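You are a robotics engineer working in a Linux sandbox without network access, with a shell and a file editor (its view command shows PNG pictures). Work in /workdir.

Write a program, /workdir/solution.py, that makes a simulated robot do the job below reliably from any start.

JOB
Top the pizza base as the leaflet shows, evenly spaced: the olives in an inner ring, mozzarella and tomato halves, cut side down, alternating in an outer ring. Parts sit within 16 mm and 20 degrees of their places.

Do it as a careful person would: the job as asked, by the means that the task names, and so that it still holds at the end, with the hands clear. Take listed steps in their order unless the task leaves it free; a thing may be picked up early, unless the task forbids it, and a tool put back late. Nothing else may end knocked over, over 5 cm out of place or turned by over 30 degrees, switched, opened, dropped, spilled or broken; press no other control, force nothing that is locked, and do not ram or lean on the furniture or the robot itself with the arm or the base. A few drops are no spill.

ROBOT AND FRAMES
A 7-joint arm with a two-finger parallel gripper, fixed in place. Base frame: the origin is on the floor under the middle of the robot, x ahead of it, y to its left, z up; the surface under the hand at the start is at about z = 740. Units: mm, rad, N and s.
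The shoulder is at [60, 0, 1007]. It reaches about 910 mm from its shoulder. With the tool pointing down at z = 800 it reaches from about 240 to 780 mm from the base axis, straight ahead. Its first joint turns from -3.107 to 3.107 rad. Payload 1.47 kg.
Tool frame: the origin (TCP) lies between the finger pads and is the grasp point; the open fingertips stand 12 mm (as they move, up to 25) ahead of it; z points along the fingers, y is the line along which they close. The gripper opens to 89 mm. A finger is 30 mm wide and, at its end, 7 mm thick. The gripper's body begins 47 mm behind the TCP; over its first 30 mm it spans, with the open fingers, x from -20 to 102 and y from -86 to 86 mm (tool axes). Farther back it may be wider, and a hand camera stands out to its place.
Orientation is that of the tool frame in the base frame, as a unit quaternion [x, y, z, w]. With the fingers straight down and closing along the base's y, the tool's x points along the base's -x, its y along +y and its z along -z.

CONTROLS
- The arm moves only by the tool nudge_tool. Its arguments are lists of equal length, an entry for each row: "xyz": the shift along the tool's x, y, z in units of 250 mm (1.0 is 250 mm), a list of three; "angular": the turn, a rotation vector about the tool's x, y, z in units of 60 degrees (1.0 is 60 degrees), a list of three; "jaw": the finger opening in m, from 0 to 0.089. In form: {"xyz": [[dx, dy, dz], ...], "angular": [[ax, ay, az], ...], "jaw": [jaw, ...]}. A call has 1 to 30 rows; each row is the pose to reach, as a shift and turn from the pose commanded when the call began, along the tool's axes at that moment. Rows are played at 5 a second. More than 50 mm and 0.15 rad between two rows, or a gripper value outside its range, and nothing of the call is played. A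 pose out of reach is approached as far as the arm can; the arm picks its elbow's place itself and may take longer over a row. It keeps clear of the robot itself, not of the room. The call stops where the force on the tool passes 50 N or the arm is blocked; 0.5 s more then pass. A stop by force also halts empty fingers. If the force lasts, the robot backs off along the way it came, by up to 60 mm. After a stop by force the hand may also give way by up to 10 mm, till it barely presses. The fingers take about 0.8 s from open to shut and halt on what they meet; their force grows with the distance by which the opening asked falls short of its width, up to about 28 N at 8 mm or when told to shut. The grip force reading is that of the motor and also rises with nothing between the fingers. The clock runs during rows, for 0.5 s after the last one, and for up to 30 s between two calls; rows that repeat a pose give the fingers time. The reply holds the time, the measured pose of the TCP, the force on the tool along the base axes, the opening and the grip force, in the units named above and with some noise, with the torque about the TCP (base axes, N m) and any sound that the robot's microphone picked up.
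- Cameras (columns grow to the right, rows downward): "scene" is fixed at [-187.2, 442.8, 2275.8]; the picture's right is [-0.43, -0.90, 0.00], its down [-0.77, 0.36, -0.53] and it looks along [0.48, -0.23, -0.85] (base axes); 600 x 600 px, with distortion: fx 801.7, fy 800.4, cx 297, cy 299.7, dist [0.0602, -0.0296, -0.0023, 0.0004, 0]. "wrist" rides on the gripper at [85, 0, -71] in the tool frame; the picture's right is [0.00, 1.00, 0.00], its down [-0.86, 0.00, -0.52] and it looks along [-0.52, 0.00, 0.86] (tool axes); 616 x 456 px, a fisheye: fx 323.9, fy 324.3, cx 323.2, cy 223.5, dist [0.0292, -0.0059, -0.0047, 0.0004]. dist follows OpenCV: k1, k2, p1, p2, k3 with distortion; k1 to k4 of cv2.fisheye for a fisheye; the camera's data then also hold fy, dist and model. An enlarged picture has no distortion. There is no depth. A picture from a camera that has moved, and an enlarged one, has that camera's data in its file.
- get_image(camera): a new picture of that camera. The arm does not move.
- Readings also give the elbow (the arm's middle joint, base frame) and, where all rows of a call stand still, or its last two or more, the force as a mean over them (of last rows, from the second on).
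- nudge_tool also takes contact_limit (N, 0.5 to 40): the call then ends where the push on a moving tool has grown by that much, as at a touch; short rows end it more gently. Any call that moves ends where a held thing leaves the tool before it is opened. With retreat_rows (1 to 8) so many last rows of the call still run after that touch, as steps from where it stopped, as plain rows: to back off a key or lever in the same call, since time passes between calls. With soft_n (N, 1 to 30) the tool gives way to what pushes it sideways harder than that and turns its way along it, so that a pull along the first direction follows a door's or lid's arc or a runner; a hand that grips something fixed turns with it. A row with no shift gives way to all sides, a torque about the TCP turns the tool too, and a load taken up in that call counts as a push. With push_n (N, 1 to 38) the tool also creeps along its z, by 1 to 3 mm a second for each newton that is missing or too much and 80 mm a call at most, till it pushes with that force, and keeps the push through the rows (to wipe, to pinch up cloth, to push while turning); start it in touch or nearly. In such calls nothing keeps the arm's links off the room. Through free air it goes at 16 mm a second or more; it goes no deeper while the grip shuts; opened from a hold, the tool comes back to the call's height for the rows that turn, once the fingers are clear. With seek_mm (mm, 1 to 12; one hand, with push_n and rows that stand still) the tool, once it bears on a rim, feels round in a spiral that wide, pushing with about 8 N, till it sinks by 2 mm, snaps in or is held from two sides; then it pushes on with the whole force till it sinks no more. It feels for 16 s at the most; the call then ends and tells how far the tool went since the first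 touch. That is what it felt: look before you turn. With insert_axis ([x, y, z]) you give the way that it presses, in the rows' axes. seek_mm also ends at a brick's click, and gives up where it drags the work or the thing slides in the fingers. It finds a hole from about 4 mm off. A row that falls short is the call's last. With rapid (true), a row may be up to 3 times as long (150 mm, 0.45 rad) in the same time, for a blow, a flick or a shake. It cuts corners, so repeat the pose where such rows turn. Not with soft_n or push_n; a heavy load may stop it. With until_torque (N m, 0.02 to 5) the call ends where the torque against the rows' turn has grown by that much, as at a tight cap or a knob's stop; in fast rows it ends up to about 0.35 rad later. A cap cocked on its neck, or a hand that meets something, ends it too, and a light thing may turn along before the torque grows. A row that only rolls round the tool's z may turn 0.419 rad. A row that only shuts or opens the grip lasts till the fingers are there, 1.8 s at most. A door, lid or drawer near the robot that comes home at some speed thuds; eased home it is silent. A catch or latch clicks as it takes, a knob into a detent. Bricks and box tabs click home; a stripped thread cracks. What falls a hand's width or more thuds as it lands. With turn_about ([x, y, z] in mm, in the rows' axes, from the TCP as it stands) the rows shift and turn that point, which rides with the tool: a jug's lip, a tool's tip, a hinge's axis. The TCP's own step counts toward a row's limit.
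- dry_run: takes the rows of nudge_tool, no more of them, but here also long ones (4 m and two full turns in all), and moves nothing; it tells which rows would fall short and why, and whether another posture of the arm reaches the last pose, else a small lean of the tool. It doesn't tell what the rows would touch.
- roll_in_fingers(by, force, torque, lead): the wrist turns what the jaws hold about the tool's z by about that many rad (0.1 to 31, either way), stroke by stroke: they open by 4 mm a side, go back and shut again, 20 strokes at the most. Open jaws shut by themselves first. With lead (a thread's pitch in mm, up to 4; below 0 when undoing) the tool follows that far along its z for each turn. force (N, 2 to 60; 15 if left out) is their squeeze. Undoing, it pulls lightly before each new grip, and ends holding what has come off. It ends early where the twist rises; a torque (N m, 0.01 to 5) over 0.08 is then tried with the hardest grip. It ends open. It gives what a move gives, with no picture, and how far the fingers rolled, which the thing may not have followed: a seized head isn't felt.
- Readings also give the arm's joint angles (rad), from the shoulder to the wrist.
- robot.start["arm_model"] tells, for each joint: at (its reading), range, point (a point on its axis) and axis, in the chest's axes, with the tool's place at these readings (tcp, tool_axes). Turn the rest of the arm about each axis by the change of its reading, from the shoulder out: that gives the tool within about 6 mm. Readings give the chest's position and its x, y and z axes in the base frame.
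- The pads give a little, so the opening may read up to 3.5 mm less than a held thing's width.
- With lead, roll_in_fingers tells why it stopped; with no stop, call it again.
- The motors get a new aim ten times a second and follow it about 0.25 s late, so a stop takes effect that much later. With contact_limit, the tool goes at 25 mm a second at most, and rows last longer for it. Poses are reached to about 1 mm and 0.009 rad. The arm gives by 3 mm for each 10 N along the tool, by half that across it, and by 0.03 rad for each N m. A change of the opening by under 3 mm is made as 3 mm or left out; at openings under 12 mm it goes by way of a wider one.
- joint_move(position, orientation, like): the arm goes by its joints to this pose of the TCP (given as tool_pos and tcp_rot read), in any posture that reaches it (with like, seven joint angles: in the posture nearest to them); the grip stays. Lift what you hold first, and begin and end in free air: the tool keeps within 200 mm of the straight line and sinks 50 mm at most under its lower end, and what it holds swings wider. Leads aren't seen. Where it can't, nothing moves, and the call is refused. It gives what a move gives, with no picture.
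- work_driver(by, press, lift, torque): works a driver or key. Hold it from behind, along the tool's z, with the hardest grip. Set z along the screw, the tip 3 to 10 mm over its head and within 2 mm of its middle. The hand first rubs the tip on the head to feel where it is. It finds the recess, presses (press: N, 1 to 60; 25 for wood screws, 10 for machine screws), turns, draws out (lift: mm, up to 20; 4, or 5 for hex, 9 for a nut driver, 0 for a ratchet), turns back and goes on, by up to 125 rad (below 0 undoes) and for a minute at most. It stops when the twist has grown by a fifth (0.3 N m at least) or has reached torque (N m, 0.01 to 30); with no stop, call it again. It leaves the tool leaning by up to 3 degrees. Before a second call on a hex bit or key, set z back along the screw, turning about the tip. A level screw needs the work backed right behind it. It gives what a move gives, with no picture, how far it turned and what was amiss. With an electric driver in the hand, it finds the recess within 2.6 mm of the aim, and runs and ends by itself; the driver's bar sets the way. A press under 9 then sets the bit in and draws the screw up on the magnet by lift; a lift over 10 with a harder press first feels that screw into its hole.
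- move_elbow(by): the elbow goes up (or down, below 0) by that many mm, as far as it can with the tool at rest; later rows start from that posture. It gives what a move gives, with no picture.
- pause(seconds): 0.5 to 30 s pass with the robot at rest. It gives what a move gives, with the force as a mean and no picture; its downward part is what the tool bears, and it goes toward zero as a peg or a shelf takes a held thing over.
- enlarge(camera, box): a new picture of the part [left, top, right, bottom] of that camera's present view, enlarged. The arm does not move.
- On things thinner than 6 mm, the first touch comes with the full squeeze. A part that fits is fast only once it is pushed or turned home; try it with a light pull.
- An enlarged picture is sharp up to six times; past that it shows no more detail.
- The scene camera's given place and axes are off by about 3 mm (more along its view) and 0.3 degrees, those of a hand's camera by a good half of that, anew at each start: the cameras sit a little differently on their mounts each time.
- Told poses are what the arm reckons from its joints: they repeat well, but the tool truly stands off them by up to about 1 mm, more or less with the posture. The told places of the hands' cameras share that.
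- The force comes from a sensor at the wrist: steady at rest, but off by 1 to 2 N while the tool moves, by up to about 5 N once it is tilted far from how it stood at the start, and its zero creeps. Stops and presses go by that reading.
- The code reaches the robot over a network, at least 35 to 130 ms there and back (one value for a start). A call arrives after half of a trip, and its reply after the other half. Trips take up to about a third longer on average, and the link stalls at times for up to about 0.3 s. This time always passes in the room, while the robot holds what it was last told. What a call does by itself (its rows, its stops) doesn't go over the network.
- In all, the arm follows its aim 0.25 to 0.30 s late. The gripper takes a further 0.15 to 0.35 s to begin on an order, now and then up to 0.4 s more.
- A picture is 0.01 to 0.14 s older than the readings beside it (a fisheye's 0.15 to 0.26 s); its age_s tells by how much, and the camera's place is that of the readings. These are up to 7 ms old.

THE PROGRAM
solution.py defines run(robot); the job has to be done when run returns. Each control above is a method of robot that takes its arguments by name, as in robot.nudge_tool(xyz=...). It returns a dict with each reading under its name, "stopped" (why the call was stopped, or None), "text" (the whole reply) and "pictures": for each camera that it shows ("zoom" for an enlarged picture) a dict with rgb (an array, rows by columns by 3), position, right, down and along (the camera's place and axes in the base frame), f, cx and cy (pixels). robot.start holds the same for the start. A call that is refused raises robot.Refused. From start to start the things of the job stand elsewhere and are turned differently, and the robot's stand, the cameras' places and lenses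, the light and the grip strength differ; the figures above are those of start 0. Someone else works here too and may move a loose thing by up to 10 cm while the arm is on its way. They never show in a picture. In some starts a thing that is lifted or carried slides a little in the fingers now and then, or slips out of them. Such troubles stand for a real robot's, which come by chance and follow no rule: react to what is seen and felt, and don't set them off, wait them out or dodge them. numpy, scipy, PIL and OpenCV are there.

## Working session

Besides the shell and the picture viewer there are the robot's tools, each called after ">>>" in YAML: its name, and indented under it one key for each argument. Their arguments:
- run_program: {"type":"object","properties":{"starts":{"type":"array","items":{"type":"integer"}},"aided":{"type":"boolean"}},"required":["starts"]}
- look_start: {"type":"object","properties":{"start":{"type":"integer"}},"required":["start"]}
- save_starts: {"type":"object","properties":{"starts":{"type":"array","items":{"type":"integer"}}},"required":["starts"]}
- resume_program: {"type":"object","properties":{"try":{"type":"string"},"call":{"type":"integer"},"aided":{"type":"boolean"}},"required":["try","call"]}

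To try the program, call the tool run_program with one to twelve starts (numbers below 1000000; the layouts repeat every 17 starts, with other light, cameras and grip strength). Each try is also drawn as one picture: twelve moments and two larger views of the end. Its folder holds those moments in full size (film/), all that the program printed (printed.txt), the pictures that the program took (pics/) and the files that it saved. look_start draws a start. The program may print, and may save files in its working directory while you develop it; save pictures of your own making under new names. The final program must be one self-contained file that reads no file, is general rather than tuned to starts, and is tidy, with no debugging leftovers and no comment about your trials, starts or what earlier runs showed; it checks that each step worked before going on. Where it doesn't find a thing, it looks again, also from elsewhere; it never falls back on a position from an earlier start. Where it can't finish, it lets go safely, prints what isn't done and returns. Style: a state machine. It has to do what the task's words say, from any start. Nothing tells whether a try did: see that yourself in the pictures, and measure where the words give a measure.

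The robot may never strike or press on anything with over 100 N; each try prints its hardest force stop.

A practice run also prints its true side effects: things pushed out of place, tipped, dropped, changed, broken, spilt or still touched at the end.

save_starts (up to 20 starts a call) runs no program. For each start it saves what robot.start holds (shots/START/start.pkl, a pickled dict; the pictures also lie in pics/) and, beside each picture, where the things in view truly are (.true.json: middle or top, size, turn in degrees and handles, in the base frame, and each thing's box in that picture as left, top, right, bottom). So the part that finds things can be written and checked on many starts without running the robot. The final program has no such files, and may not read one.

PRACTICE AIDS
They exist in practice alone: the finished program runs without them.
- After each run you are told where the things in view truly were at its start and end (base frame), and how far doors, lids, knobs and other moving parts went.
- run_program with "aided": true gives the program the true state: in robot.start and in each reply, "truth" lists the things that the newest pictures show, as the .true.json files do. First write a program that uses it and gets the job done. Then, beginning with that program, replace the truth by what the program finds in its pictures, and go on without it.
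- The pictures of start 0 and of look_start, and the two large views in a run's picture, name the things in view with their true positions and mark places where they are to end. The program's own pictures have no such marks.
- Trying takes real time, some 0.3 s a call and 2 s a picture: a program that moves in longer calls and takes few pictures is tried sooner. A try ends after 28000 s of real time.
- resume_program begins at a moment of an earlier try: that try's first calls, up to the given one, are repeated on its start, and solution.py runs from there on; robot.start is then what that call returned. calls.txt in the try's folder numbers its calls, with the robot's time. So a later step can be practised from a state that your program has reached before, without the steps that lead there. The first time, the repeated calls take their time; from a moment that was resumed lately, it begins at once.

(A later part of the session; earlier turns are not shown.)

```bash
cd /workdir; cat src/30_scene.py src/40_arm.py
```

```text
# ---------------------------------------------------------------- the pizza and its board

@dataclass
class Pizza:
    """The base: the middle of its sauce, and the heading that is the leaflet's right."""
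    pos: np.ndarray
    yaw: float = 0.0

    def place(self, kind, index):
        """Where a topping belongs, and the heading that it should have there."""
        angle = self.yaw + kind.phase + index * 2 * np.pi / PER_RING
        return self.pos + kind.ring * level(angle), angle


@dataclass
class Board:
    """The board under the pan and the trays. The leaflet stands behind it and leans away."""
    pos: np.ndarray
    back: np.ndarray
    half_depth: float
    half_length: float

    def point(self, back, left):
        return self.pos + back * self.back + left * np.cross(UP, self.back)

    def offsets(self, points):
        """How far points lie behind and to the left of its middle."""
        return (points - self.pos) @ self.back, (points - self.pos) @ np.cross(UP, self.back)

    def covers(self, points, margin=0.0):
        back, left = self.offsets(points)
        return (abs(back) < self.half_depth + margin) & (abs(left) < self.half_length + margin)

    def off_limits(self, points):
        """Whether points are near the leaflet, or so far past an end that a wall may be there."""
        back, left = self.offsets(points)
        return (back > self.half_depth + 5 + 0.35 * (points[..., 2] - COUNTER_Z)) | (abs(left) > self.half_length + 110)


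def plan_grid(centre, half, pitch):
    """A level square of points; rows run along x and columns along y."""
    steps = np.arange(-half, half + pitch / 2, pitch)
    return centre + steps[:, None, None] * [1, 0, 0] + steps[None, :, None] * [0, 1, 0]


def sauce_colour(rgb):
    red, yellow = tints(rgb)
    return red - np.maximum(yellow, 0)


def find_sauce(picture):
    """Rough middle of the pizza: the best disc of red within the arm's reach."""
    pitch = 4
    grid = plan_grid(np.array([500.0, 0.0, SAUCE_Z]), 700, pitch)
    rgb, inside = sample(picture, grid, pitch)
    red = ((sauce_colour(rgb) > 0.3) & inside).astype(np.float32)
    r = np.hypot(*np.mgrid[-36:37, -36:37]) * pitch
    disc, surround = r < SAUCE_RADIUS, (r > SAUCE_RADIUS + 8) & (r < 144)
    fill = cv2.filter2D(red, -1, disc / disc.sum() - surround / surround.sum())
    best = np.unravel_index(fill.argmax(), fill.shape)
    return grid[best] if fill[best] > 0.4 else None


def find_board(picture, near):
    pitch = 4
    grid = plan_grid(np.array([near[0], near[1], BOARD_Z]), 640, pitch)
    rgb, inside = sample(picture, grid, pitch)
    red, yellow = tints(rgb)
    green = ndimage.binary_opening((yellow - 2 * red > 0.3) & (red < -0.08) & inside)
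    labels = ndimage.label(green)[0]
    large = np.flatnonzero(np.bincount(labels.ravel())[1:] * pitch ** 2 > 6000) + 1
    if not len(large):
        return None
    middle, size, angle = cv2.minAreaRect(grid[np.isin(labels, large)][:, :2].astype(np.float32))
    back = level(np.float64(angle + (90 if size[0] > size[1] else 0)) * DEG)
    return Board(np.array([*middle, BOARD_Z]), back * np.sign(back[0]), min(size) / 2, max(size) / 2)


def sauce_rim(picture, centre):
    """Headings and radii about centre at which the sauce is seen to end."""
    angles, pitch = np.arange(360) * DEG, 0.25
    radii = SAUCE_RADIUS + np.arange(-20, 20, pitch)
    rgb, inside = sample(picture, centre + radii[None, :, None] * level(angles)[:, None], pitch)
    dough = rgb @ [-0.35, 1, -0.65] / (rgb.mean((1, 2))[:, None] + 20)     # above zero on dough, below on sauce
    rise = ndimage.gaussian_filter1d(dough, 3, 1, order=1)
    before, after = (np.roll(ndimage.uniform_filter1d(dough, 8, 1), shift, 1) for shift in (16, -12))
    rise *= (before < -0.01) & (after > 0.03) & inside & (abs(radii - SAUCE_RADIUS) < 15)
    seen = rise.max(1) > 0.006
    return angles[seen], radii[rise.argmax(1)][seen]


def robust_fit(design, values):
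    """Least squares that ignores outliers: coefficients and residuals."""
    weights = np.ones(len(values))
    for spread in (8, 4, 2, 1, 1, 0.5, 0.5):
        coefficients = np.linalg.lstsq(design * weights[:, None], values * weights, rcond=None)[0]
        residuals = values - design @ coefficients
        weights = 1 / (1 + (residuals / spread) ** 2)
    return coefficients, residuals


def sauce_waves(angles):
    return sum(size * np.cos(count * angles + phase * DEG) for count, size, phase in SAUCE_WAVES)


def fit_pizza(picture, guess):
    """The pizza's middle and heading from the whole rim of its sauce, seen from above."""
    centre = guess
    for _ in range(4):
        angles, radii = sauce_rim(picture, centre)
        if len(angles) < 120:
            return None
        design = np.column_stack([np.ones(len(angles)), level(angles)[:, :2], level(2 * angles)[:, :2]])
        centre = centre + np.append(robust_fit(design[:, :3], radii)[0][1:], 0)
    yaws = np.arange(360) * DEG
    misfit = [np.minimum(abs(robust_fit(design, radii - sauce_waves(angles - yaw))[1]), 1.5).mean() for yaw in yaws]
    return Pizza(centre, float(yaws[np.argmin(misfit)])) if min(misfit) < 0.45 else None


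def still_there(picture, pizza):
    """Whether the visible part of the sauce's rim lies where it did."""
    angles, radii = sauce_rim(picture, pizza.pos)
    return np.sum(abs(radii - SAUCE_RADIUS - sauce_waves(angles - pizza.yaw)) < 5) > max(45, 0.75 * len(angles))


class Clutter:
    """Sharp edges around a topping in a picture from above: rims, steps and neighbours."""
    HALF, PITCH = 50, 0.5

    def __init__(self, picture, part):
        grid = plan_grid(part.pos, self.HALF, self.PITCH)
        self.corner = grid[0, 0]
        bright = np.log(sample(picture, grid, self.PITCH)[0] + 12)
        sharp = np.linalg.norm(blur(bright, 1) - blur(bright, 3), axis=-1)
        own = np.zeros(sharp.shape, np.uint8)
        cv2.fillConvexPoly(own, cv2.convexHull(self.cells(part.body)[:, ::-1].astype(np.int32)), 1)
        self.map = blur(ramp(sharp, 0.03, 0.1) * (ndimage.distance_transform_edt(1 - own) > 4 / self.PITCH), 2)

    def cells(self, points):
        return np.clip(np.round((points - self.corner)[:, :2] / self.PITCH), 0, 2 * self.HALF / self.PITCH).astype(int)

    def under(self, points):
        return self.map[tuple(self.cells(points).T)].mean()


# ---------------------------------------------------------------- the arm

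SHOULDER = np.array([60.0, 0.0, 1007.0])
EASY_POSTURE = [0.0, 0.0, 0.0, 1.5, 0.0, 1.3, 0.0]
CARRY_Z = TOP_Z + 44              # the TCP travels at this height or above
LOOK_TILT = 22 * DEG              # points the hand camera nearly straight down
FINGER_HALF_WIDTH, FINGER_THICKNESS = 15.0, 7.0
WIDE_OPEN = 88.0                  # keeps the fingers out of the hand camera's view
HOLDING_FORCE = 1.0               # less than this on the fingers, and they are empty


class Interrupted(Exception):
    """A step did not go as planned."""


def finger_lead(opening):
    """How far the fingertips stand ahead of the TCP."""
    return float(np.interp(opening, (0, 20, 30, 40, 60, 89), (25, 26, 25.6, 24.8, 21.8, 12.5)))


class Pose(NamedTuple):
    """The tool points down with its camera's side toward psi, and then tips that way by tilt."""
    pos: np.ndarray
    psi: float
    tilt: float = 0.0

    @property
    def rot(self):
        c, s, ct, st = np.cos(self.psi), np.sin(self.psi), np.cos(self.tilt), np.sin(self.tilt)
        return np.array([[c * ct, s, c * st], [s * ct, -c, s * st], [st, 0.0, -ct]])

    @property
    def twist(self):
        """The last joint's turn, roughly; it can't pass through half a turn."""
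        return wrap(self.psi - heading(self.pos))

    @property
    def stretch(self):
        """Distance from the shoulder to the wrist."""
        along = self.rot[:, 2]
        flange = self.pos - 247 * along - SHOULDER
        return np.hypot(flange @ along, np.linalg.norm(np.cross(flange, along)) - 76)

    def place(self, points):
        """Points of the tool frame, in the base frame."""
        return self.pos + points @ self.rot.T

    def at(self, z):
        return self._replace(pos=at_height(self.pos, z))

    def raised(self, by):
        return self.at(self.pos[2] + by)


def line(start, end, step=45.0, turn_step=0.14):
    """Poses on the way from one to another that keep off the base and within the last joint's range."""
    psi, last_psi = (heading(pose.pos) + pose.twist for pose in (start, end))
    count = int(max(np.linalg.norm(end.pos - start.pos) / step, np.hypot(last_psi - psi, end.tilt - start.tilt) / turn_step)) + 1
    nearest = min(280, apart(start.pos, UP), apart(end.pos, UP))
    poses = []
    for share in np.arange(1, count + 1) / count:
        pos = start.pos + share * (end.pos - start.pos)
        pos[:2] *= max(1, nearest / apart(pos, UP))
        poses.append(Pose(pos, psi + share * (last_psi - psi), start.tilt + share * (end.tilt - start.tilt)))
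    return poses


class Arm:
    """The robot's controls, in terms of poses in the base frame."""

    def __init__(self, robot):
        self.robot = robot
        self.read(robot.pause(seconds=0.5))
        self.jaw = WIDE_OPEN
        self.lenses = {camera: self.picture(camera) for camera in ("scene", "wrist")}
        wrist = self.lenses["wrist"]
        self.eye = (wrist["position"] - self.pos) @ self.rot
        self.eye_axes = {axis: wrist[axis] @ self.rot for axis in ("right", "down", "along")}

    def read(self, reply):
        self.pos = np.array(reply["tool_pos"], float)
        self.rot = Rotation.from_quat(reply["tcp_rot"]).as_matrix()
        self.gap, self.squeeze = reply["finger_gap"], reply["finger_force"]
        return reply.get("stopped")

    @property
    def pose(self):
        psi = heading(self.rot[:, 1]) + np.pi / 2
        return Pose(self.pos, psi, float(np.arctan2(self.rot[:, 2] @ level(psi), -self.rot[2, 2])))

    @property
    def holding(self):
        return self.squeeze > HOLDING_FORCE

    def rows(self, poses):
        return dict(xyz=[((pose.pos - self.pos) @ self.rot / 250).tolist() for pose in poses],
                    angular=[(Rotation.from_matrix(self.rot.T @ pose.rot).as_rotvec() / (60 * DEG)).tolist() for pose in poses],
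                    jaw=[self.jaw / 1000] * len(poses))

    def follow(self, poses, **guard):
        """Go through poses; returns why the arm stopped early, if it did."""
        for first in range(0, len(poses), 22):
            stopped = self.read(self.robot.nudge_tool(**self.rows(poses[first:first + 22]), **guard))
            if stopped:
                return stopped
        return None

    def move(self, *goals, step=45.0):
        """Go through free air, in straight lines."""
        poses = [self.pose]
        for goal in goals:
            poses += line(poses[-1], goal, step)
        stopped = self.follow(poses[1:] + poses[-1:])
        if stopped or np.linalg.norm(self.pos - goals[-1].pos) > 12:
            raise Interrupted(stopped or "the arm fell short of its goal")

    def travel(self, goal, step=45.0):
        """Go to a pose, rising clear of the toppings first."""
        rise = [self.pose.at(CARRY_Z)] if self.pos[2] < CARRY_Z - 5 else []
        self.move(*rise, goal, step=step)

    def sink(self, goal, step, force):
        """Go slowly until something is felt; returns whether something was."""
        return bool(self.follow(line(self.pose, goal, step), contact_limit=force))

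    def can_visit(self, *goals):
        poses = [self.pose]
        for goal in goals:
            poses += line(poses[-1], goal, 150, 0.7)
        return "would fall short" not in self.robot.dry_run(**self.rows(poses[1:31]))

    def set_jaw(self, opening):
        self.jaw = opening
        self.read(self.robot.nudge_tool(xyz=[[0, 0, 0]] * 3, angular=[[0, 0, 0]] * 3, jaw=[opening / 1000] * 3))

    def grip(self, width):
        """Close on something soft of about this width, just firmly enough; returns whether it is held."""
        opening = width - 1.2
        for _ in range(6):
            self.set_jaw(max(opening, self.jaw if self.jaw < width else 0) + 3.2)     # smaller changes are not made
            self.set_jaw(opening)
            if self.squeeze > 6:
                opening += 1.0
            elif self.squeeze < 2:
                opening -= 0.6 if self.holding else 1.0
            else:
                break
        return self.holding

    def unwind(self):
        """Rise, and bring the joints to a posture with room to turn either way."""
        if self.pos[2] < 940:
            self.follow(line(self.pose, self.pose.at(950)))
        ready = Pose(np.array([420.0, 0.0, 980.0]), 0.0)
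        self.read(self.robot.joint_move(position=ready.pos.tolist(), like=EASY_POSTURE,
                                        orientation=Rotation.from_matrix(ready.rot).as_quat().tolist()))

    def picture(self, camera):
        return self.robot.get_image(camera=camera)["pictures"][camera]

    def enlarge(self, camera, point, half):
        """An enlarged picture of what lies within half of a point, or None if that is out of view."""
        lens = self.lenses[camera]
        if camera == "wrist":
            lens = dict(lens, position=self.pos + self.rot @ self.eye,
                        **{axis: self.rot @ v for axis, v in self.eye_axes.items()})
        middle = project(lens, point)
        reach = half * lens["f"] / np.linalg.norm(point - lens["position"])
        box = np.clip([middle - reach, middle + reach], 0, lens["rgb"].shape[1::-1]).round().astype(int)
        if min(box[1] - box[0]) < 24:
            return None
        return self.robot.enlarge(camera=camera, box=box.ravel().tolist())["pictures"]["zoom"]

    def look(self, point, half, height, back=0.0, left=0.0):
        """Bring the hand camera over a point, or beside that, and enlarge it."""
        psi = heading(point) + (np.pi / 2 if apart(point, UP) < 480 else 0)
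        eye = point + height * UP - back * level(psi) + left * level(psi + np.pi / 2)
        aim = Pose(eye, psi, LOOK_TILT)
        self.travel(aim._replace(pos=aim.place(-self.eye)))
        return self.enlarge("wrist", point, half)
```

```bash
cd /workdir; cat src/50_plan.py
```

```text
# ---------------------------------------------------------------- planning grips

TIP_GAP = 1.8                     # the fingertips stay this far above what a topping lies on
GOOD_DEPTH = 7.0                  # they need go no farther than this past its waist
LEVEL_ENOUGH = 14 * DEG           # a topping that leans less sits right
FALLS_FLAT = 42 * DEG             # let go with less lean, it settles the right way up
RESTING_LEAN = 135 * DEG          # a half rests steadily at this lean, and can be righted from it
TILT_RANGE = (-38 * DEG, 63 * DEG)                                  # with these the hand clears a bare counter
HAND_CORNERS = np.array([[102, 35, -62], [102, -35, -62], [-22, 55, -47], [-22, -55, -47], [-50, 0, -150.0]])


@dataclass
class Grip:
    """A way to take a topping."""
    part: Part
    pose: Pose
    width: float
    margin: float                 # room between each finger and the topping on the way down
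    cost: float = 0.0

    @property
    def opening(self):
        return self.width + 2 * self.margin

    def held(self, points):
        """Points of the topping, in the tool frame."""
        return (points - self.pose.pos) @ self.pose.rot

    def set_down(self, spot, psi, tilt):
        """The pose in which the hand first meets the ground with the topping over spot, and how far that then drops."""
        rot = Pose(spot, psi, tilt).rot
        part_foot = (self.held(self.part.body) @ rot[2]).min()
        foot = min(part_foot, lowest_tip(self.width, tilt))
        return Pose(at_height(spot - rot @ self.held(self.part.pos), spot[2] - foot), psi, tilt), part_foot - foot


class Plan(NamedTuple):
    """A grip, and where the topping is let go: over spot, with the hand in this pose."""
    cost: float
    grip: Grip
    spot: np.ndarray
    pose: Pose


def lowest_tip(opening, tilt):
    """Height of the lowest corner of a fingertip, from the TCP."""
    return -finger_lead(opening) * np.cos(tilt) - FINGER_HALF_WIDTH * abs(np.sin(tilt))


def footprint(pose, opening):
    """Points over the ground that the fingers need, at the height of their tips."""
    rise = 18 * np.tan(pose.tilt)
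    along = np.linspace(-FINGER_HALF_WIDTH - 1 - max(rise, 0), FINGER_HALF_WIDTH + 1 - min(rise, 0), 13)
    across = np.linspace(-1, 1, 21) * (opening / 2 + FINGER_THICKNESS + 1)
    tips = pose.place(UP * finger_lead(opening))
    return (tips + along[:, None, None] * level(pose.psi) + across[:, None] * pose.rot[:, 1]).reshape(-1, 3)


class Planner:
    """Weighs the ways to take one topping and to put it down, among the things around it."""

    def __init__(self, board, pizza, others, failures):
        self.board, self.pizza, self.failures = board, pizza, failures
        self.others = np.array([[*part.pos[:2], part.kind.radius] for part in others]).reshape(-1, 3)

    def room(self, points):
        """For each point, the distance to the nearest other topping as seen from above."""
        gaps = np.linalg.norm(points[:, None, :2] - self.others[:, :2], axis=-1) - self.others[:, 2]
        return gaps.min(1, initial=200.0)

    def pose_cost(self, pose, opening):
        """What speaks against a pose: reach, twist, the hand's body and crowded fingers."""
        corners = pose.place(HAND_CORNERS)
        crowded = self.board.covers(corners, 15) | (self.room(corners) < 40)
        if (pose.stretch > 640 or abs(pose.twist) > 152 * DEG or self.board.off_limits(corners).any()
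                or np.any(corners[:, 2] < np.where(crowded, TOP_Z + 4, COUNTER_Z + 10))):
            return np.inf
        return (max(pose.stretch - 620, 0) / 3 + abs(pose.twist) ** 2 / 3 + abs(pose.tilt) / (10 * DEG)
                + max(7 - self.room(footprint(pose, opening)).min(), 0) ** 2 / 4)

    def grips(self, part, clutter):
        """Usable grips on a topping, best first."""
        axis, body, foot = part.axes[:, 2], part.body, part.foot
        waist = part.pos + part.kind.waist * axis
        tipped = part.lean > LEVEL_ENOUGH
        psis = heading(axis) + np.arange(0, 360, 90 if part.kind.lies and not tipped else 15) * DEG
        tilts = np.array((-38, -26, -13, 0, 13, 26, 39) if tipped else (-22, -11, 0, 9, 18, 27)) * DEG
        found = []
        for psi, tilt, shift, margin in product(psis, tilts, (-8, -4, 0, 4, 8), (5.0, 3.0)):
            rot = Pose(waist, psi, tilt).rot
            skew = abs(axis @ rot[:, 1])
            if skew > 0.27 and (tipped or skew < 0.9):
                continue
            width = np.ptp(body @ rot[:, 1])
            low_corner = (FINGER_HALF_WIDTH + shift * np.sign(tilt)) * abs(np.sin(tilt))
            depth = min(GOOD_DEPTH, (waist[2] - foot - TIP_GAP - low_corner) / np.cos(tilt))
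            grip = Grip(part, Pose(waist - rot @ (shift, 0, finger_lead(width) - depth), psi, tilt), width, margin)
            if depth < 2:
                continue
            grip.cost = (self.pose_cost(grip.pose, grip.opening) + 60 * clutter.under(footprint(grip.pose, grip.opening))
                         + (GOOD_DEPTH - depth) ** 2 / 2 + (shift / 6) ** 2 + 1.5 * (5 - margin) + 8 * skew
                         + 10 * sum(apart(pose.pos, grip.pose.pos) < 25 and abs(np.sin(pose.psi - psi)) < 0.35
                                    for pose in self.failures))
            if np.isfinite(grip.cost):
                found.append(grip)
        return sorted(found, key=lambda grip: grip.cost)

    def onto_pizza(self, grip, places):
        """Plans that put a topping which sits right on one of these places."""
        part = grip.part
        for spot, outward in places:
            matching = grip.pose.psi + outward - part.yaw
            if part.kind.lies:
                choices = [(matching, 0)]
            elif part.kind.oval:
                choices = [(matching + k * np.pi / 2, 12 * (k % 2)) for k in range(4)]
            else:
                choices = [(outward + k * np.pi / 2, 0) for k in range(4)]
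            for psi, cost in choices:
                pose = grip.set_down(spot, psi, grip.pose.tilt)[0]
                opening = grip.width + 5
                over_crust = np.linalg.norm((footprint(pose, opening) - self.pizza.pos)[:, :2], axis=1).max() - SAUCE_RADIUS
                cost += self.pose_cost(pose, opening) + max(over_crust + 2, 0) + abs(pose.twist - grip.pose.twist) / 2
                if apart(part.pos, spot) > 25:
                    cost += 3
                yield Plan(grip.cost + cost, grip, spot, pose)

    def bare_spot(self):
        """A place on the counter in front of the board, and a heading, that leave room to tip the hand."""
        def rate(choice):
            spot, psi = choice
            lane = spot + np.linspace(-300, 120, 15)[:, None] * level(psi)
            return (min(self.room(lane).min(), 70) + min(self.room(spot[None])[0], 90)
                    + min(apart(spot, self.pizza.pos) - PAN_RADIUS, 60) - abs(spot[1]) / 20 + np.sin(psi))

        left = heading(self.board.back) + np.pi / 2
        return max(((at_height(self.board.point(-self.board.half_depth - 85, offset), COUNTER_Z), psi)
                    for offset in range(-240, 241, 40) for psi in (left, left - np.pi)), key=rate)

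    def onto_counter(self, grip, spot, psi):
        """Plans that put a topping on the bare counter, turned as far toward upright as the hand can."""
        axis = grip.part.axes[:, 2] @ grip.pose.rot
        for tilt in np.linspace(*TILT_RANGE, 21):
            pose, drop = grip.set_down(spot, psi, tilt)
            lean = grip.part.kind.lean(pose.rot @ axis) / DEG
            if lean < FALLS_FLAT / DEG:
                cost = lean / 4 + drop / 2
            else:
                cost = 40 + abs(lean - RESTING_LEAN / DEG) + 3 * drop
            yield Plan(grip.cost + cost + abs(tilt) / (15 * DEG), grip, spot, pose)


def best_plans(grips, complete, count=12):
    """The cheapest plans that complete(grip) offers, at most two for each grip."""
    plans = []
    for grip in grips:
        if len(plans) >= count and grip.cost > plans[count - 1].cost:
            break
        offers = sorted((plan for plan in complete(grip) if np.isfinite(plan.cost)), key=lambda plan: plan.cost)
        plans = sorted(plans + offers[:2], key=lambda plan: plan.cost)
    return plans[:count]
```

```bash
cd /workdir; cat src/60_job.py; cat my/debug.py my/build.sh
```

```text
# ---------------------------------------------------------------- the job

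PARKS = (Pose(np.array([130.0, 320.0, 960.0]), 68 * DEG), Pose(np.array([130.0, -320.0, 960.0]), -68 * DEG))
MOST_PICKS, MOST_UPSETS = 70, 25


class Job:
    """The state machine. Each state is a method that returns the next one, or None at the end."""

    def __init__(self, robot):
        self.arm = Arm(robot)
        self.board = self.pizza = None
        self.loose = []           # toppings seen, but not yet checked to be in their places
        self.placed = {}          # (kind, index of the place) -> the topping checked there
        self.target = self.plan = None
        self.carrying = False
        self.reviewed = False     # no topping has been handled since the last look at the whole pizza
        self.step = STEPS[0]
        self.abandoned = set()
        self.misses = []          # sightings that came to nothing
        self.failures = []        # poses in which a grip failed
        self.height_errors = []   # felt minus seen height, for each topping taken
        self.picks = self.upsets = self.vain_looks = self.corrections = 0

    def run(self):
        state = self.begin
        while state:
            try:
                state = state()
            except (Interrupted, self.arm.robot.Refused) as trouble:
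                print(f"{state.__name__}: {trouble}")
                self.upsets += 1
                if self.upsets > MOST_UPSETS + 2:
                    break
                state = self.recover
        self.report()

    # ------------------------------------------------------------ states that look

    def begin(self):
        self.arm.unwind()
        return self.survey

    def survey(self):
        """With the arm out of the way, find the pizza, the board and the loose toppings in the scene camera."""
        self.arm.travel(PARKS[self.vain_looks % 2])
        if not self.find_pizza(self.arm.picture("scene")):
            self.vain_looks += 1
            return self.survey if self.vain_looks < 2 else self.search
        seen = []
        for left in np.array([-1, 0, 1]) * (self.board.half_length - 80):
            middle = at_height(self.board.point(-60, left), FOOD_Z)
            picture = self.arm.enlarge("scene", middle, 250)
            if picture:
                seen += spot_parts(picture, middle, 230)
        self.note_loose(seen)
        return self.review

    def search(self):
        """Sweep the hand camera over the counter for what the scene camera did not show."""
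        self.vain_looks += 1
        self.arm.jaw = WIDE_OPEN
        if not self.pizza:
            for y in (0.0, 250.0, -250.0):
                self.arm.look(np.array([560.0, y, FOOD_Z]), 150, 380)
                if self.find_pizza(self.arm.picture("wrist")):
                    break
            else:
                return self.finish
        seen = []
        for back, sweep in ((60, 1), (-150, -1)):
            for left in sweep * np.linspace(-1, 1, 5) * (self.board.half_length - 90):
                middle = at_height(self.board.point(back, left), FOOD_Z)
                seen += spot_parts(self.arm.look(middle, 140, 300, back=20), middle, 120, least=0.3)
        self.note_loose(seen)
        return self.review

    def review(self):
        """Look at the whole pizza from above: where it lies, and whether what was placed is still there."""
        rough = self.pizza.pos
        self.arm.jaw = WIDE_OPEN
        for height, back in ((310, 15), (340, 50), (280, 0)):
            picture = self.arm.look(rough, 150, height, back)
            pizza = fit_pizza(picture, rough)
            if pizza:
                break
        else:
            raise Interrupted("the pizza is not where it was")
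        self.pizza = pizza
        seen = [part for part in spot_parts(picture, pizza.pos + 10 * UP, 130, FAINT_SIGHTING) if self.on_pizza(part)]
        strays = [part for part in seen if part.score > CLEAR_SIGHTING]
        for key, part in list(self.placed.items()):
            if not (any(part.matches(other, 5) for other in seen) and self.place_of(part) == key):
                del self.placed[key]
                strays.append(Part(part.kind, part.pos, 0.0))
        self.loose = [part for part in self.loose if not self.on_pizza(part)]
        self.loose += [part for part in thin_out(strays) if self.is_news(part)]
        self.reviewed = True
        return self.choose

    def choose(self):
        """Decide which topping comes next. Strays on the pizza go first, and a step ends with a review."""
        open_steps = [kind for kind in STEPS if self.free_places(kind) and kind not in self.abandoned]
        step = open_steps[0] if open_steps else None
        if step is not self.step and not self.reviewed:
            return self.review
        self.step = step
        if not step or self.picks > MOST_PICKS:
            return self.finish
        wanted = [part for part in self.loose if self.on_pizza(part)] or [part for part in self.loose if part.kind is step]
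        if not wanted:
            self.vain_looks += 1
            if self.vain_looks > 5:
                self.abandoned.add(step)
                self.vain_looks = 0
                return self.choose
            return self.search if self.vain_looks == 3 else self.survey
        # Far toppings leave the hand the least choice, so they go while there is most choice of places.
        self.target = max(wanted, key=lambda part: apart(part.pos, SHOULDER) + 1000 * min(part.score, 0.5))
        return self.inspect

    def inspect(self):
        """Measure the target from three sides; accept it where it is, or plan to move it."""
        self.loose = [part for part in self.loose if part is not self.target]
        kind, guess = self.target.kind, self.target.pos
        top = self.arm.look(guess, 75, 150)
        seen = spot_parts(top, guess, 65, least=0.3)
        near = [part for part in seen if part.matches(self.target, 45) and not self.is_placed(part)]
        part = None
        if near:
            guess = min(near, key=lambda other: apart(other.pos, guess) - 40 * other.score).pos
            part = fit_part(kind, [top] + [self.arm.look(guess, 40, 140, 30, left) for left in (-110, 110)], guess)
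        if not part:
            self.misses.append(self.target)
            if self.on_pizza(self.target):
                self.reviewed = False
            return self.choose
        clutter = Clutter(top, part)
        part.pos = part.pos + self.height_error * UP
        self.target = part
        self.loose = [other for other in self.loose if not other.matches(part, 18)]
        key = self.place_of(part)
        if key and key not in self.placed:
            self.placed[key] = part
            self.corrections = self.vain_looks = 0
            return self.choose
        self.plan = self.make_plan(part, clutter, [other for other in seen if other.score > 0.45])
        if not self.plan:
            print(f"no way to take the {kind.name} at {part.pos.round()}")
            self.misses.append(part)
            return self.choose
        return self.pick

    # ------------------------------------------------------------ states that handle

    def pick(self):
        """Make sure that the topping is still there, feel for the ground beside it, grip it and lift it."""
        arm, grip, part = self.arm, self.plan.grip, self.target
        self.picks += 1
        self.corrections += self.on_pizza(part)
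        self.reviewed = False
        arm.jaw = grip.opening
        arm.travel(grip.pose.at(CARRY_Z))
        seen = spot_parts(arm.enlarge("wrist", part.pos, 45), part.pos, 20, FAINT_SIGHTING)
        if not any(part.matches(other, 7) for other in seen):
            print(f"the {part.kind.name} has moved")
            return self.inspect
        felt = self.feel_ground(grip.pose.at(part.foot - lowest_tip(grip.opening, grip.pose.tilt)))
        if felt is None:
            return self.retry("the fingers met something")
        arm.move(grip.pose.raised(felt))
        if not arm.grip(grip.width):
            return self.retry("the fingers closed on nothing")
        if part.lean < LEVEL_ENOUGH:
            self.height_errors.append(felt + self.height_error)
        self.carrying = True
        self.origin = arm.pose
        arm.move(arm.pose.raised(10), step=5)
        return self.carry

    def carry(self):
        """Take the topping low across the board, and check the pizza before going down on it."""
        arm, goal = self.arm, self.plan.pose
        arm.travel(goal.at(CARRY_Z), step=30)
        if not arm.holding:
            raise Interrupted(f"the {self.target.kind.name} slipped out")
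        if self.on_pizza(Part(self.target.kind, self.plan.spot)) and not still_there(arm.picture("wrist"), self.pizza):
            raise Interrupted("the pizza has moved")
        return self.put_down

    def put_down(self):
        """Set the topping down by feel and let go; it is then inspected where it has come to rest."""
        if not self.lower(self.plan.pose):
            raise Interrupted("something is in the way" if self.arm.holding else f"the {self.target.kind.name} slipped out")
        self.release()
        self.target = Part(self.target.kind, self.plan.spot + 10 * UP)
        return self.inspect

    def recover(self):
        """Put back what is still held, get clear, and start afresh from what can be seen."""
        arm = self.arm
        if self.carrying and arm.holding and self.upsets <= MOST_UPSETS + 1:
            arm.travel(self.origin.at(CARRY_Z), step=30)
            self.lower(self.origin)
        if self.carrying:
            self.release()
        self.reviewed = False
        arm.unwind()
        return self.survey if self.upsets <= MOST_UPSETS else None

    def finish(self):
        self.arm.unwind()

    # ------------------------------------------------------------ pieces of states

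    def feel_ground(self, expected):
        """Touch the ground with the fingertips: how much higher than expected it is, or None if it isn't met."""
        arm = self.arm
        doubt = 6 if self.height_errors else 8
        if arm.sink(expected.raised(doubt + 1), 2.5, 3.0) or not arm.sink(expected.raised(-doubt - 5), 0.8, 1.5):
            return None
        felt = arm.pos[2] - expected.pos[2]
        return felt if felt < doubt else None

    def lower(self, goal):
        """Lower what is held until it touches; returns whether that was at about the expected height."""
        arm = self.arm
        if arm.sink(goal.raised(9), 3.0, 3.0):
            return False
        arm.sink(goal.raised(-7), 0.8, 1.5)
        return True

    def release(self):
        self.arm.set_jaw(self.plan.grip.width + 5)
        self.carrying = False
        self.arm.move(self.arm.pose.raised(25), step=10)

    def retry(self, why):
        print(f"{self.target.kind.name}: {why}")
        self.failures.append(self.plan.grip.pose)
        self.arm.set_jaw(self.plan.grip.opening)
        self.arm.move(self.arm.pose.raised(25), step=10)
        return self.inspect

    def make_plan(self, part, clutter, neighbours):
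        """The best plan that the arm can follow: onto the pizza if the topping is ready for it, else onto the counter."""
        known = thin_out([*self.placed.values(), *neighbours])
        known += [other for other in self.loose if apart(other.pos, part.pos) > 70]
        others = [other for other in known if apart(other.pos, part.pos) > 12]
        planner = Planner(self.board, self.pizza, others, self.failures)
        grips = planner.grips(part, clutter)
        places = [self.pizza.place(part.kind, index) for index in self.free_places(part.kind)]
        places = [place for place in places if planner.room(place[0][None])[0] > part.kind.radius + 2]
        plans = []
        if part.lean < LEVEL_ENOUGH and STEPS.index(part.kind) <= STEPS.index(self.step):
            plans = best_plans(grips, lambda grip: planner.onto_pizza(grip, places))
        spot = planner.bare_spot()
        for offers in (lambda: plans, lambda: best_plans(grips, lambda grip: planner.onto_counter(grip, *spot))):
            for plan in offers():
                if self.arm.can_visit(plan.grip.pose.at(CARRY_Z), plan.grip.pose, plan.pose.at(CARRY_Z), plan.pose):
                    return plan
        return None

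    # ------------------------------------------------------------ bookkeeping

    @property
    def height_error(self):
        return float(np.median(self.height_errors[-3:])) if self.height_errors else 0.0

    def find_pizza(self, picture):
        middle = find_sauce(picture)
        board = None if middle is None else find_board(picture, middle)
        if board:
            self.pizza, self.board = Pizza(middle), board
        return bool(board)

    def note_loose(self, seen):
        self.loose = [part for part in thin_out(seen) if self.is_news(part)
                      and not self.board.off_limits(at_height(part.pos, COUNTER_Z - 40))]

    def on_pizza(self, part):
        return apart(part.pos, self.pizza.pos) < SAUCE_RADIUS + 8

    def is_placed(self, part):
        return any(apart(part.pos, other.pos) < 12 for other in self.placed.values())

    def is_news(self, part):
        return not self.is_placed(part) and sum(part.matches(miss, 15) for miss in self.misses) < 3

    def free_places(self, kind):
        return [index for index in range(PER_RING) if (kind, index) not in self.placed]

    def place_of(self, part):
        """The place in which a measured topping sits right, if any. Near misses count once correcting has not helped."""
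        shift, angle = (8, 12 * DEG) if self.corrections < 2 or self.is_placed(part) else (12, 16 * DEG)
        if self.is_placed(part):
            shift, angle = 13, 17 * DEG
        for index in range(PER_RING):
            spot, outward = self.pizza.place(part.kind, index)
            if apart(part.pos, spot) < shift and part.lean < angle + 2 * DEG and (
                    not part.kind.lies or abs(wrap(part.yaw - outward)) < angle):
                return part.kind, index
        return None

    def report(self):
        missing = [f"{len(self.free_places(kind))} x {kind.name}" for kind in STEPS if self.free_places(kind)]
        print("Not done: " + ", ".join(missing) + " not in place." if missing else "The pizza is topped.")


def run(robot):
    Job(robot).run()


# ==== development only
import time as _time, pickle as _pickle
_orig_run = run
class _Spy:
    def __init__(s, robot): s.r = robot; s.Refused = robot.Refused; s.start = robot.start; s.truth = robot.start.get('truth'); s.t = 0; s.n = 0; s.zooms = []
    def __getattr__(s, name):
        f = getattr(s.r, name)
        def call(**kw):
            r = f(**kw); s.n += 1
            if r.get('truth'): s.truth = r['truth']
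            s.t = r.get('time_s', s.t)
            if name == 'nudge_tool' and ('contact_limit' in kw or not np.any(kw['xyz']) or r['stopped']):
                print('      #%d t=%.1f rows %d lim %s z=%.1f F=%s jaw %.1f gap %.1f sq %.1f %s' % (s.n, s.t, len(kw['jaw']), kw.get('contact_limit'), r['tool_pos'][2], r['ft_force'], kw['jaw'][-1] * 1000, r['finger_gap'], r['finger_force'], (r['stopped'] or '')[:110]))
            if name == 'dry_run' and 'would fall short' in r: print('      dry', r['text'][:300].replace('\n', ' | '))
            if 'sound' in r.get('text', '') or 'heard' in r.get('text', ''): print('      SOUND', [l for l in r['text'].split('\n') if 'sound' in l or 'heard' in l])
            if 'joint angles' in r: s.q = r['joint angles']
            return r
        return call
def _near(part):
    T = [t for t in (_spy.truth or []) if part.kind.name.split()[0] in t['name']]
    if not T: return ''
    t = min(T, key=lambda t: apart(t.get('centre', t.get('middle')), part.pos)); c = np.array(t.get('centre', t.get('middle')))
    return 'err %s tilt %s yaw %s' % ((part.pos - c).round(1), t.get('tilt'), t['yaw']) if apart(c, part.pos) < 25 else ''
_fit = fit_part
_fits = []
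def fit_part(kind, pictures, guess):
    p = _fit(kind, pictures, guess)
    print('    fit', kind.name, None if p is None else '%s sc %.2f lean %.0f yaw %.0f foot %.1f %s' % (p.pos.round(1), p.score, p.lean / DEG, p.yaw / DEG, p.foot, _near(p)))
    if p is None or p.score < 0.6 or p.lean > 12 * DEG: _pickle.dump((kind.name, pictures, guess), open('fit_%d.pkl' % _spy.n, 'wb'))
    return p
def _trace(name):
    f = getattr(Job, name)
    def state(self):
        print('[%s] #%d t=%.0f real=%.0f' % (name, _spy.n, _spy.t, _time.time() - _t0), ('%s %s' % (self.target.kind.name, self.target.pos.round())) if name == 'inspect' else '')
        if name == 'pick':
            p = self.plan; g = p.grip
            print('    plan %.1f grip %.1f psi %.0f tilt %.0f w %.1f m %.0f held %s stretch %.0f -> %s psi %.0f tilt %.0f z %.1f' % (p.cost, g.cost, wrap(g.pose.psi) / DEG, g.pose.tilt / DEG, g.width, g.margin, g.held(g.part.pos).round(1), g.pose.stretch, p.spot.round(), wrap(p.pose.psi) / DEG, p.pose.tilt / DEG, p.pose.pos[2]))
        out = f(self)
        if name in ('survey', 'review', 'search'): print('    pizza', self.pizza and (self.pizza.pos.round(1), round(wrap(self.pizza.yaw) / DEG)), 'placed', len(self.placed), 'loose', [(p.kind.name[0], int(p.pos[0]), int(p.pos[1]), int(p.score * 100)) for p in self.loose])
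        if name in ('pick', 'carry'): print('    errs', np.round(self.height_errors[-1:], 1), 'sq', self.arm.squeeze, 'q', _spy.q)
        return out
    state.__name__ = name
    setattr(Job, name, state)
for _n in 'survey search review inspect pick carry put_down recover finish'.split(): _trace(_n)
def run(robot):
    global _spy, _t0
    _t0 = _time.time(); _spy = _Spy(robot)
    _orig_run(_spy)
#!/bin/bash
cd /workdir; cat src/*.py > solution.py
[ "$1" = dbg ] && cat my/debug.py >> solution.py
python3 -c "import solution" && wc -l solution.py
```

```bash
cd /workdir/runs/011_start0; ls | head -50; grep -n "" printed.txt | awk 'length<400' | sed -n '1,20p'; grep -n "tomato" printed.txt | head -80; nproc
```

```text
calls.txt
film
film.png
fit_498.pkl
fit_512.pkl
fit_526.pkl
fit_540.pkl
fit_552.pkl
fit_566.pkl
fit_578.pkl
fit_592.pkl
fit_604.pkl
fit_618.pkl
fit_630.pkl
fit_644.pkl
fit_656.pkl
fit_670.pkl
fit_682.pkl
fit_760.pkl
fit_773.pkl
pics
printed.txt
solution.py
1:[survey] #4 t=5 real=8 
3:[review] #9 t=8 real=30 
5:[inspect] #11 t=20 real=36 olive [ 701. -312.  768.]
6:    fit olive [ 683.1 -308.9  769.7] sc 0.78 lean 2 yaw -115 foot 760.1 err [-0.9  0.1  2.7] tilt 0 yaw -115.0
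7:[pick] #18 t=29 real=46 
8:    plan 5.7 grip 2.1 psi -115 tilt 0 w 18.9 m 5 held [ 3.5  0.  18.9] stretch 620 -> [677.   3. 765.] psi -42 tilt 0 z 793.5
9:      #21 t=37.5 rows 16 lim 3.0 z=793.6 F=[-0.4, -0.1, 0.0] jaw 28.9 gap 29.1 sq 0.0 
10:      #22 t=41.9 rows 22 lim 1.5 z=783.0 F=[-0.2, -0.3, 0.4] jaw 28.9 gap 29.1 sq 0.1 stopped in row 19: the force on the tool changed by as much as was asked; the commanded pose now lies on the r
11:      #24 t=44.9 rows 3 lim None z=786.0 F=[-0.2, 0.3, 0.3] jaw 20.9 gap 21.3 sq 0.1 
12:      #25 t=46.2 rows 3 lim None z=786.0 F=[-0.2, 0.3, 0.2] jaw 17.7 gap 18.5 sq 2.5 
13:    errs [-2.8] sq 2.1 q [-0.215, 1.063, -0.469, 0.986, 0.436, 1.176, 1.36]
14:[carry] #26 t=48 real=62 
15:    errs [-2.8] sq 2.2 q [0.195, 0.639, -0.237, 1.559, 0.171, 0.96, 0.642]
16:[put_down] #28 t=51 real=68 
17:      #29 t=54.4 rows 11 lim 3.0 z=802.3 F=[-0.3, 0.0, -0.2] jaw 17.7 gap 18.5 sq 2.2 
18:      #30 t=57.9 rows 20 lim 1.5 z=792.9 F=[0.0, -0.1, 0.3] jaw 17.7 gap 18.5 sq 2.3 stopped in row 14: the force on the tool changed by as much as was asked; the commanded pose now lies on the r
19:      #31 t=59.6 rows 3 lim None z=793.0 F=[0.1, -0.6, 0.2] jaw 23.9 gap 24.1 sq 0.0 
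20:[inspect] #32 t=61 real=79 olive [677.   3. 775.]
21:    fit olive [676.7   3.1 776.9] sc 0.78 lean 0 yaw -41 foot 767.4 err [-0.3  0.1  2.9] tilt 0 yaw -42.0
22:[inspect] #38 t=68 real=87 olive [ 703. -253.  768.]
252:[inspect] #384 t=624 real=671 tomato half [612. 371. 768.]
253:    fit tomato half [604.6 368.7 769.5] sc 0.84 lean 2 yaw 1 foot 759.1 
267:[inspect] #405 t=664 real=711 tomato half [627. -55. 775.]
268:    fit tomato half [628.2 -54.8 776.8] sc 0.83 lean 4 yaw -0 foot 765.9 
269:[inspect] #411 t=670 real=718 tomato half [616. 310. 768.]
270:    fit tomato half [608.5 308.  769.3] sc 0.84 lean 3 yaw 1 foot 758.7 
284:[inspect] #432 t=708 real=756 tomato half [711. -28. 775.]
285:    fit tomato half [709.9 -27.6 777.2] sc 0.85 lean 4 yaw 0 foot 766.3 
286:[inspect] #438 t=714 real=764 tomato half [555. 371. 768.]
287:    fit tomato half [548.4 370.2 770.2] sc 0.84 lean 4 yaw 0 foot 759.3 err [-0.6  0.2  2.2] tilt 0 yaw -90.0
301:[inspect] #459 t=752 real=804 tomato half [580.  90. 775.]
302:    fit tomato half [579.3  89.2 776.5] sc 0.83 lean 3 yaw 0 foot 765.9 err [-0.7  0.2  1.5] tilt 0 yaw -121.0
303:[inspect] #465 t=759 real=812 tomato half [613. 253. 768.]
304:    fit tomato half [604.9 250.5 769.7] sc 0.84 lean 3 yaw 1 foot 759.2 
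318:[inspect] #486 t=794 real=848 tomato half [664. 117. 775.]
319:    fit tomato half [665.  116.6 776.9] sc 0.83 lean 3 yaw 0 foot 766.3 
320:[inspect] #492 t=800 real=855 tomato half [487. 359. 768.]
321:    fit tomato half [481.7 358.3 758.1] sc 0.69 lean 50 yaw -3 foot 742.1 err [0.7 0.3 2.1] tilt 45 yaw 54.0
327:tomato half: the fingers met something
330:[inspect] #506 t=821 real=873 tomato half [482. 358. 756.]
331:    fit tomato half [481.3 358.4 758.1] sc 0.70 lean 50 yaw -3 foot 742.1 err [0.3 0.4 2.1] tilt 45 yaw 54.0
337:tomato half: the fingers met something
340:[inspect] #520 t=841 real=891 tomato half [481. 358. 756.]
341:    fit tomato half [481.4 358.4 758.3] sc 0.70 lean 50 yaw -3 foot 742.3 err [0.4 0.4 2.3] tilt 45 yaw 54.0
347:tomato half: the fingers met something
350:[inspect] #534 t=862 real=912 tomato half [481. 358. 757.]
351:    fit tomato half [481.5 358.3 758.4] sc 0.70 lean 50 yaw -3 foot 742.4 err [0.5 0.3 2.4] tilt 45 yaw 54.0
355:tomato half: the fingers met something
358:[inspect] #546 t=882 real=932 tomato half [481. 358. 757.]
359:    fit tomato half [481.6 358.2 757.9] sc 0.70 lean 50 yaw -3 foot 742.0 err [0.6 0.2 1.9] tilt 45 yaw 54.0
365:tomato half: the fingers met something
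368:[inspect] #560 t=904 real=950 tomato half [482. 358. 756.]
369:    fit tomato half [481.3 358.4 758.5] sc 0.70 lean 50 yaw -3 foot 742.6 err [0.3 0.4 2.5] tilt 45 yaw 54.0
373:tomato half: the fingers met something
376:[inspect] #572 t=925 real=971 tomato half [481. 358. 757.]
377:    fit tomato half [481.6 358.  758.4] sc 0.70 lean 47 yaw -3 foot 742.5 err [0.6 0.  2.4] tilt 45 yaw 54.0
383:tomato half: the fingers met something
386:[inspect] #586 t=948 real=996 tomato half [482. 358. 757.]
387:    fit tomato half [481.4 358.3 758.4] sc 0.70 lean 48 yaw -20 foot 742.4 err [0.4 0.3 2.4] tilt 45 yaw 54.0
391:tomato half: the fingers met something
394:[inspect] #598 t=968 real=1018 tomato half [481. 358. 757.]
395:    fit tomato half [481.5 358.2 758.3] sc 0.70 lean 50 yaw -3 foot 742.3 err [0.5 0.2 2.3] tilt 45 yaw 54.0
401:tomato half: the fingers met something
404:[inspect] #612 t=991 real=1040 tomato half [481. 358. 757.]
405:    fit tomato half [481.3 358.4 758.3] sc 0.71 lean 47 yaw -2 foot 742.4 err [0.3 0.4 2.3] tilt 45 yaw 54.0
409:tomato half: the fingers met something
412:[inspect] #624 t=1011 real=1063 tomato half [481. 358. 757.]
413:    fit tomato half [481.3 358.3 758. ] sc 0.70 lean 50 yaw -3 foot 742.1 err [0.3 0.3 2. ] tilt 45 yaw 54.0
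419:tomato half: the fingers met something
422:[inspect] #638 t=1033 real=1085 tomato half [481. 358. 756.]
423:    fit tomato half [481.5 358.3 757.9] sc 0.69 lean 50 yaw -3 foot 742.0 err [0.5 0.3 1.9] tilt 45 yaw 54.0
427:tomato half: the fingers met something
430:[inspect] #650 t=1054 real=1108 tomato half [481. 358. 756.]
431:    fit tomato half [481.3 358.3 758.3] sc 0.70 lean 50 yaw -3 foot 742.3 err [0.3 0.3 2.3] tilt 44 yaw 54.0
437:tomato half: the fingers met something
440:[inspect] #664 t=1076 real=1131 tomato half [481. 358. 757.]
441:    fit tomato half [481.2 358.3 758.1] sc 0.70 lean 50 yaw -3 foot 742.2 err [0.2 0.3 2.1] tilt 44 yaw 54.0
445:tomato half: the fingers met something
448:[inspect] #676 t=1097 real=1153 tomato half [481. 358. 756.]
449:    fit tomato half [481.6 358.4 758.9] sc 0.69 lean 47 yaw -3 foot 742.9 err [0.6 0.4 2.9] tilt 44 yaw 54.0
466:[inspect] #699 t=1140 real=1194 tomato half [419. -12. 750.]
467:    fit tomato half [419.5 -18.5 751.5] sc 0.85 lean 2 yaw -2 foot 741.1 err [0.5 0.5 1.5] tilt 0 yaw 148.0
482:[inspect] #721 t=1178 real=1232 tomato half [562.   4. 775.]
483:    fit tomato half [560.    3.5 776.9] sc 0.85 lean 0 yaw 0 foot 766.9 err [-1.  -0.5  1.9] tilt 0 yaw 145.0
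484:[inspect] #727 t=1184 real=1239 tomato half [464. 270. 768.]
485:    fit tomato half [464.5 268.1 751.8] sc 0.85 lean 2 yaw 0 foot 741.3 err [-0.5  0.1  1.8] tilt 0 yaw 161.0
503:tomato half: the fingers closed on nothing
506:[inspect] #754 t=1227 real=1273 tomato half [465. 268. 750.]
507:    fit tomato half [464.2 269.9 750.3] sc 0.59 lean 24 yaw -6 foot 736.2 err [-0.8  1.9  0.3] tilt 0 yaw 162.0
512:tomato half: the fingers met something
515:[inspect] #767 t=1248 real=1296 tomato half [464. 270. 749.]
516:    fit tomato half [465.9 267.8 751.1] sc 0.58 lean 20 yaw -1 foot 737.6 err [ 0.9 -0.2  1.1] tilt 0 yaw 162.0
537:[inspect] #794 t=1296 real=1343 tomato half [419. -12. 750.]
538:    fit tomato half [420.3 -11.2 751.5] sc 0.60 lean 10 yaw -1 foot 739.3 err [0.3 0.8 1.5] tilt 0 yaw -96.0
563:[inspect] #826 t=1348 real=1388 tomato half [729.  58. 775.]
564:    fit tomato half [728.9  57.8 776.4] sc 0.65 lean 4 yaw 0 foot 765.6 err [-0.1 -0.2  1.4] tilt 0 yaw -123.0
2
```

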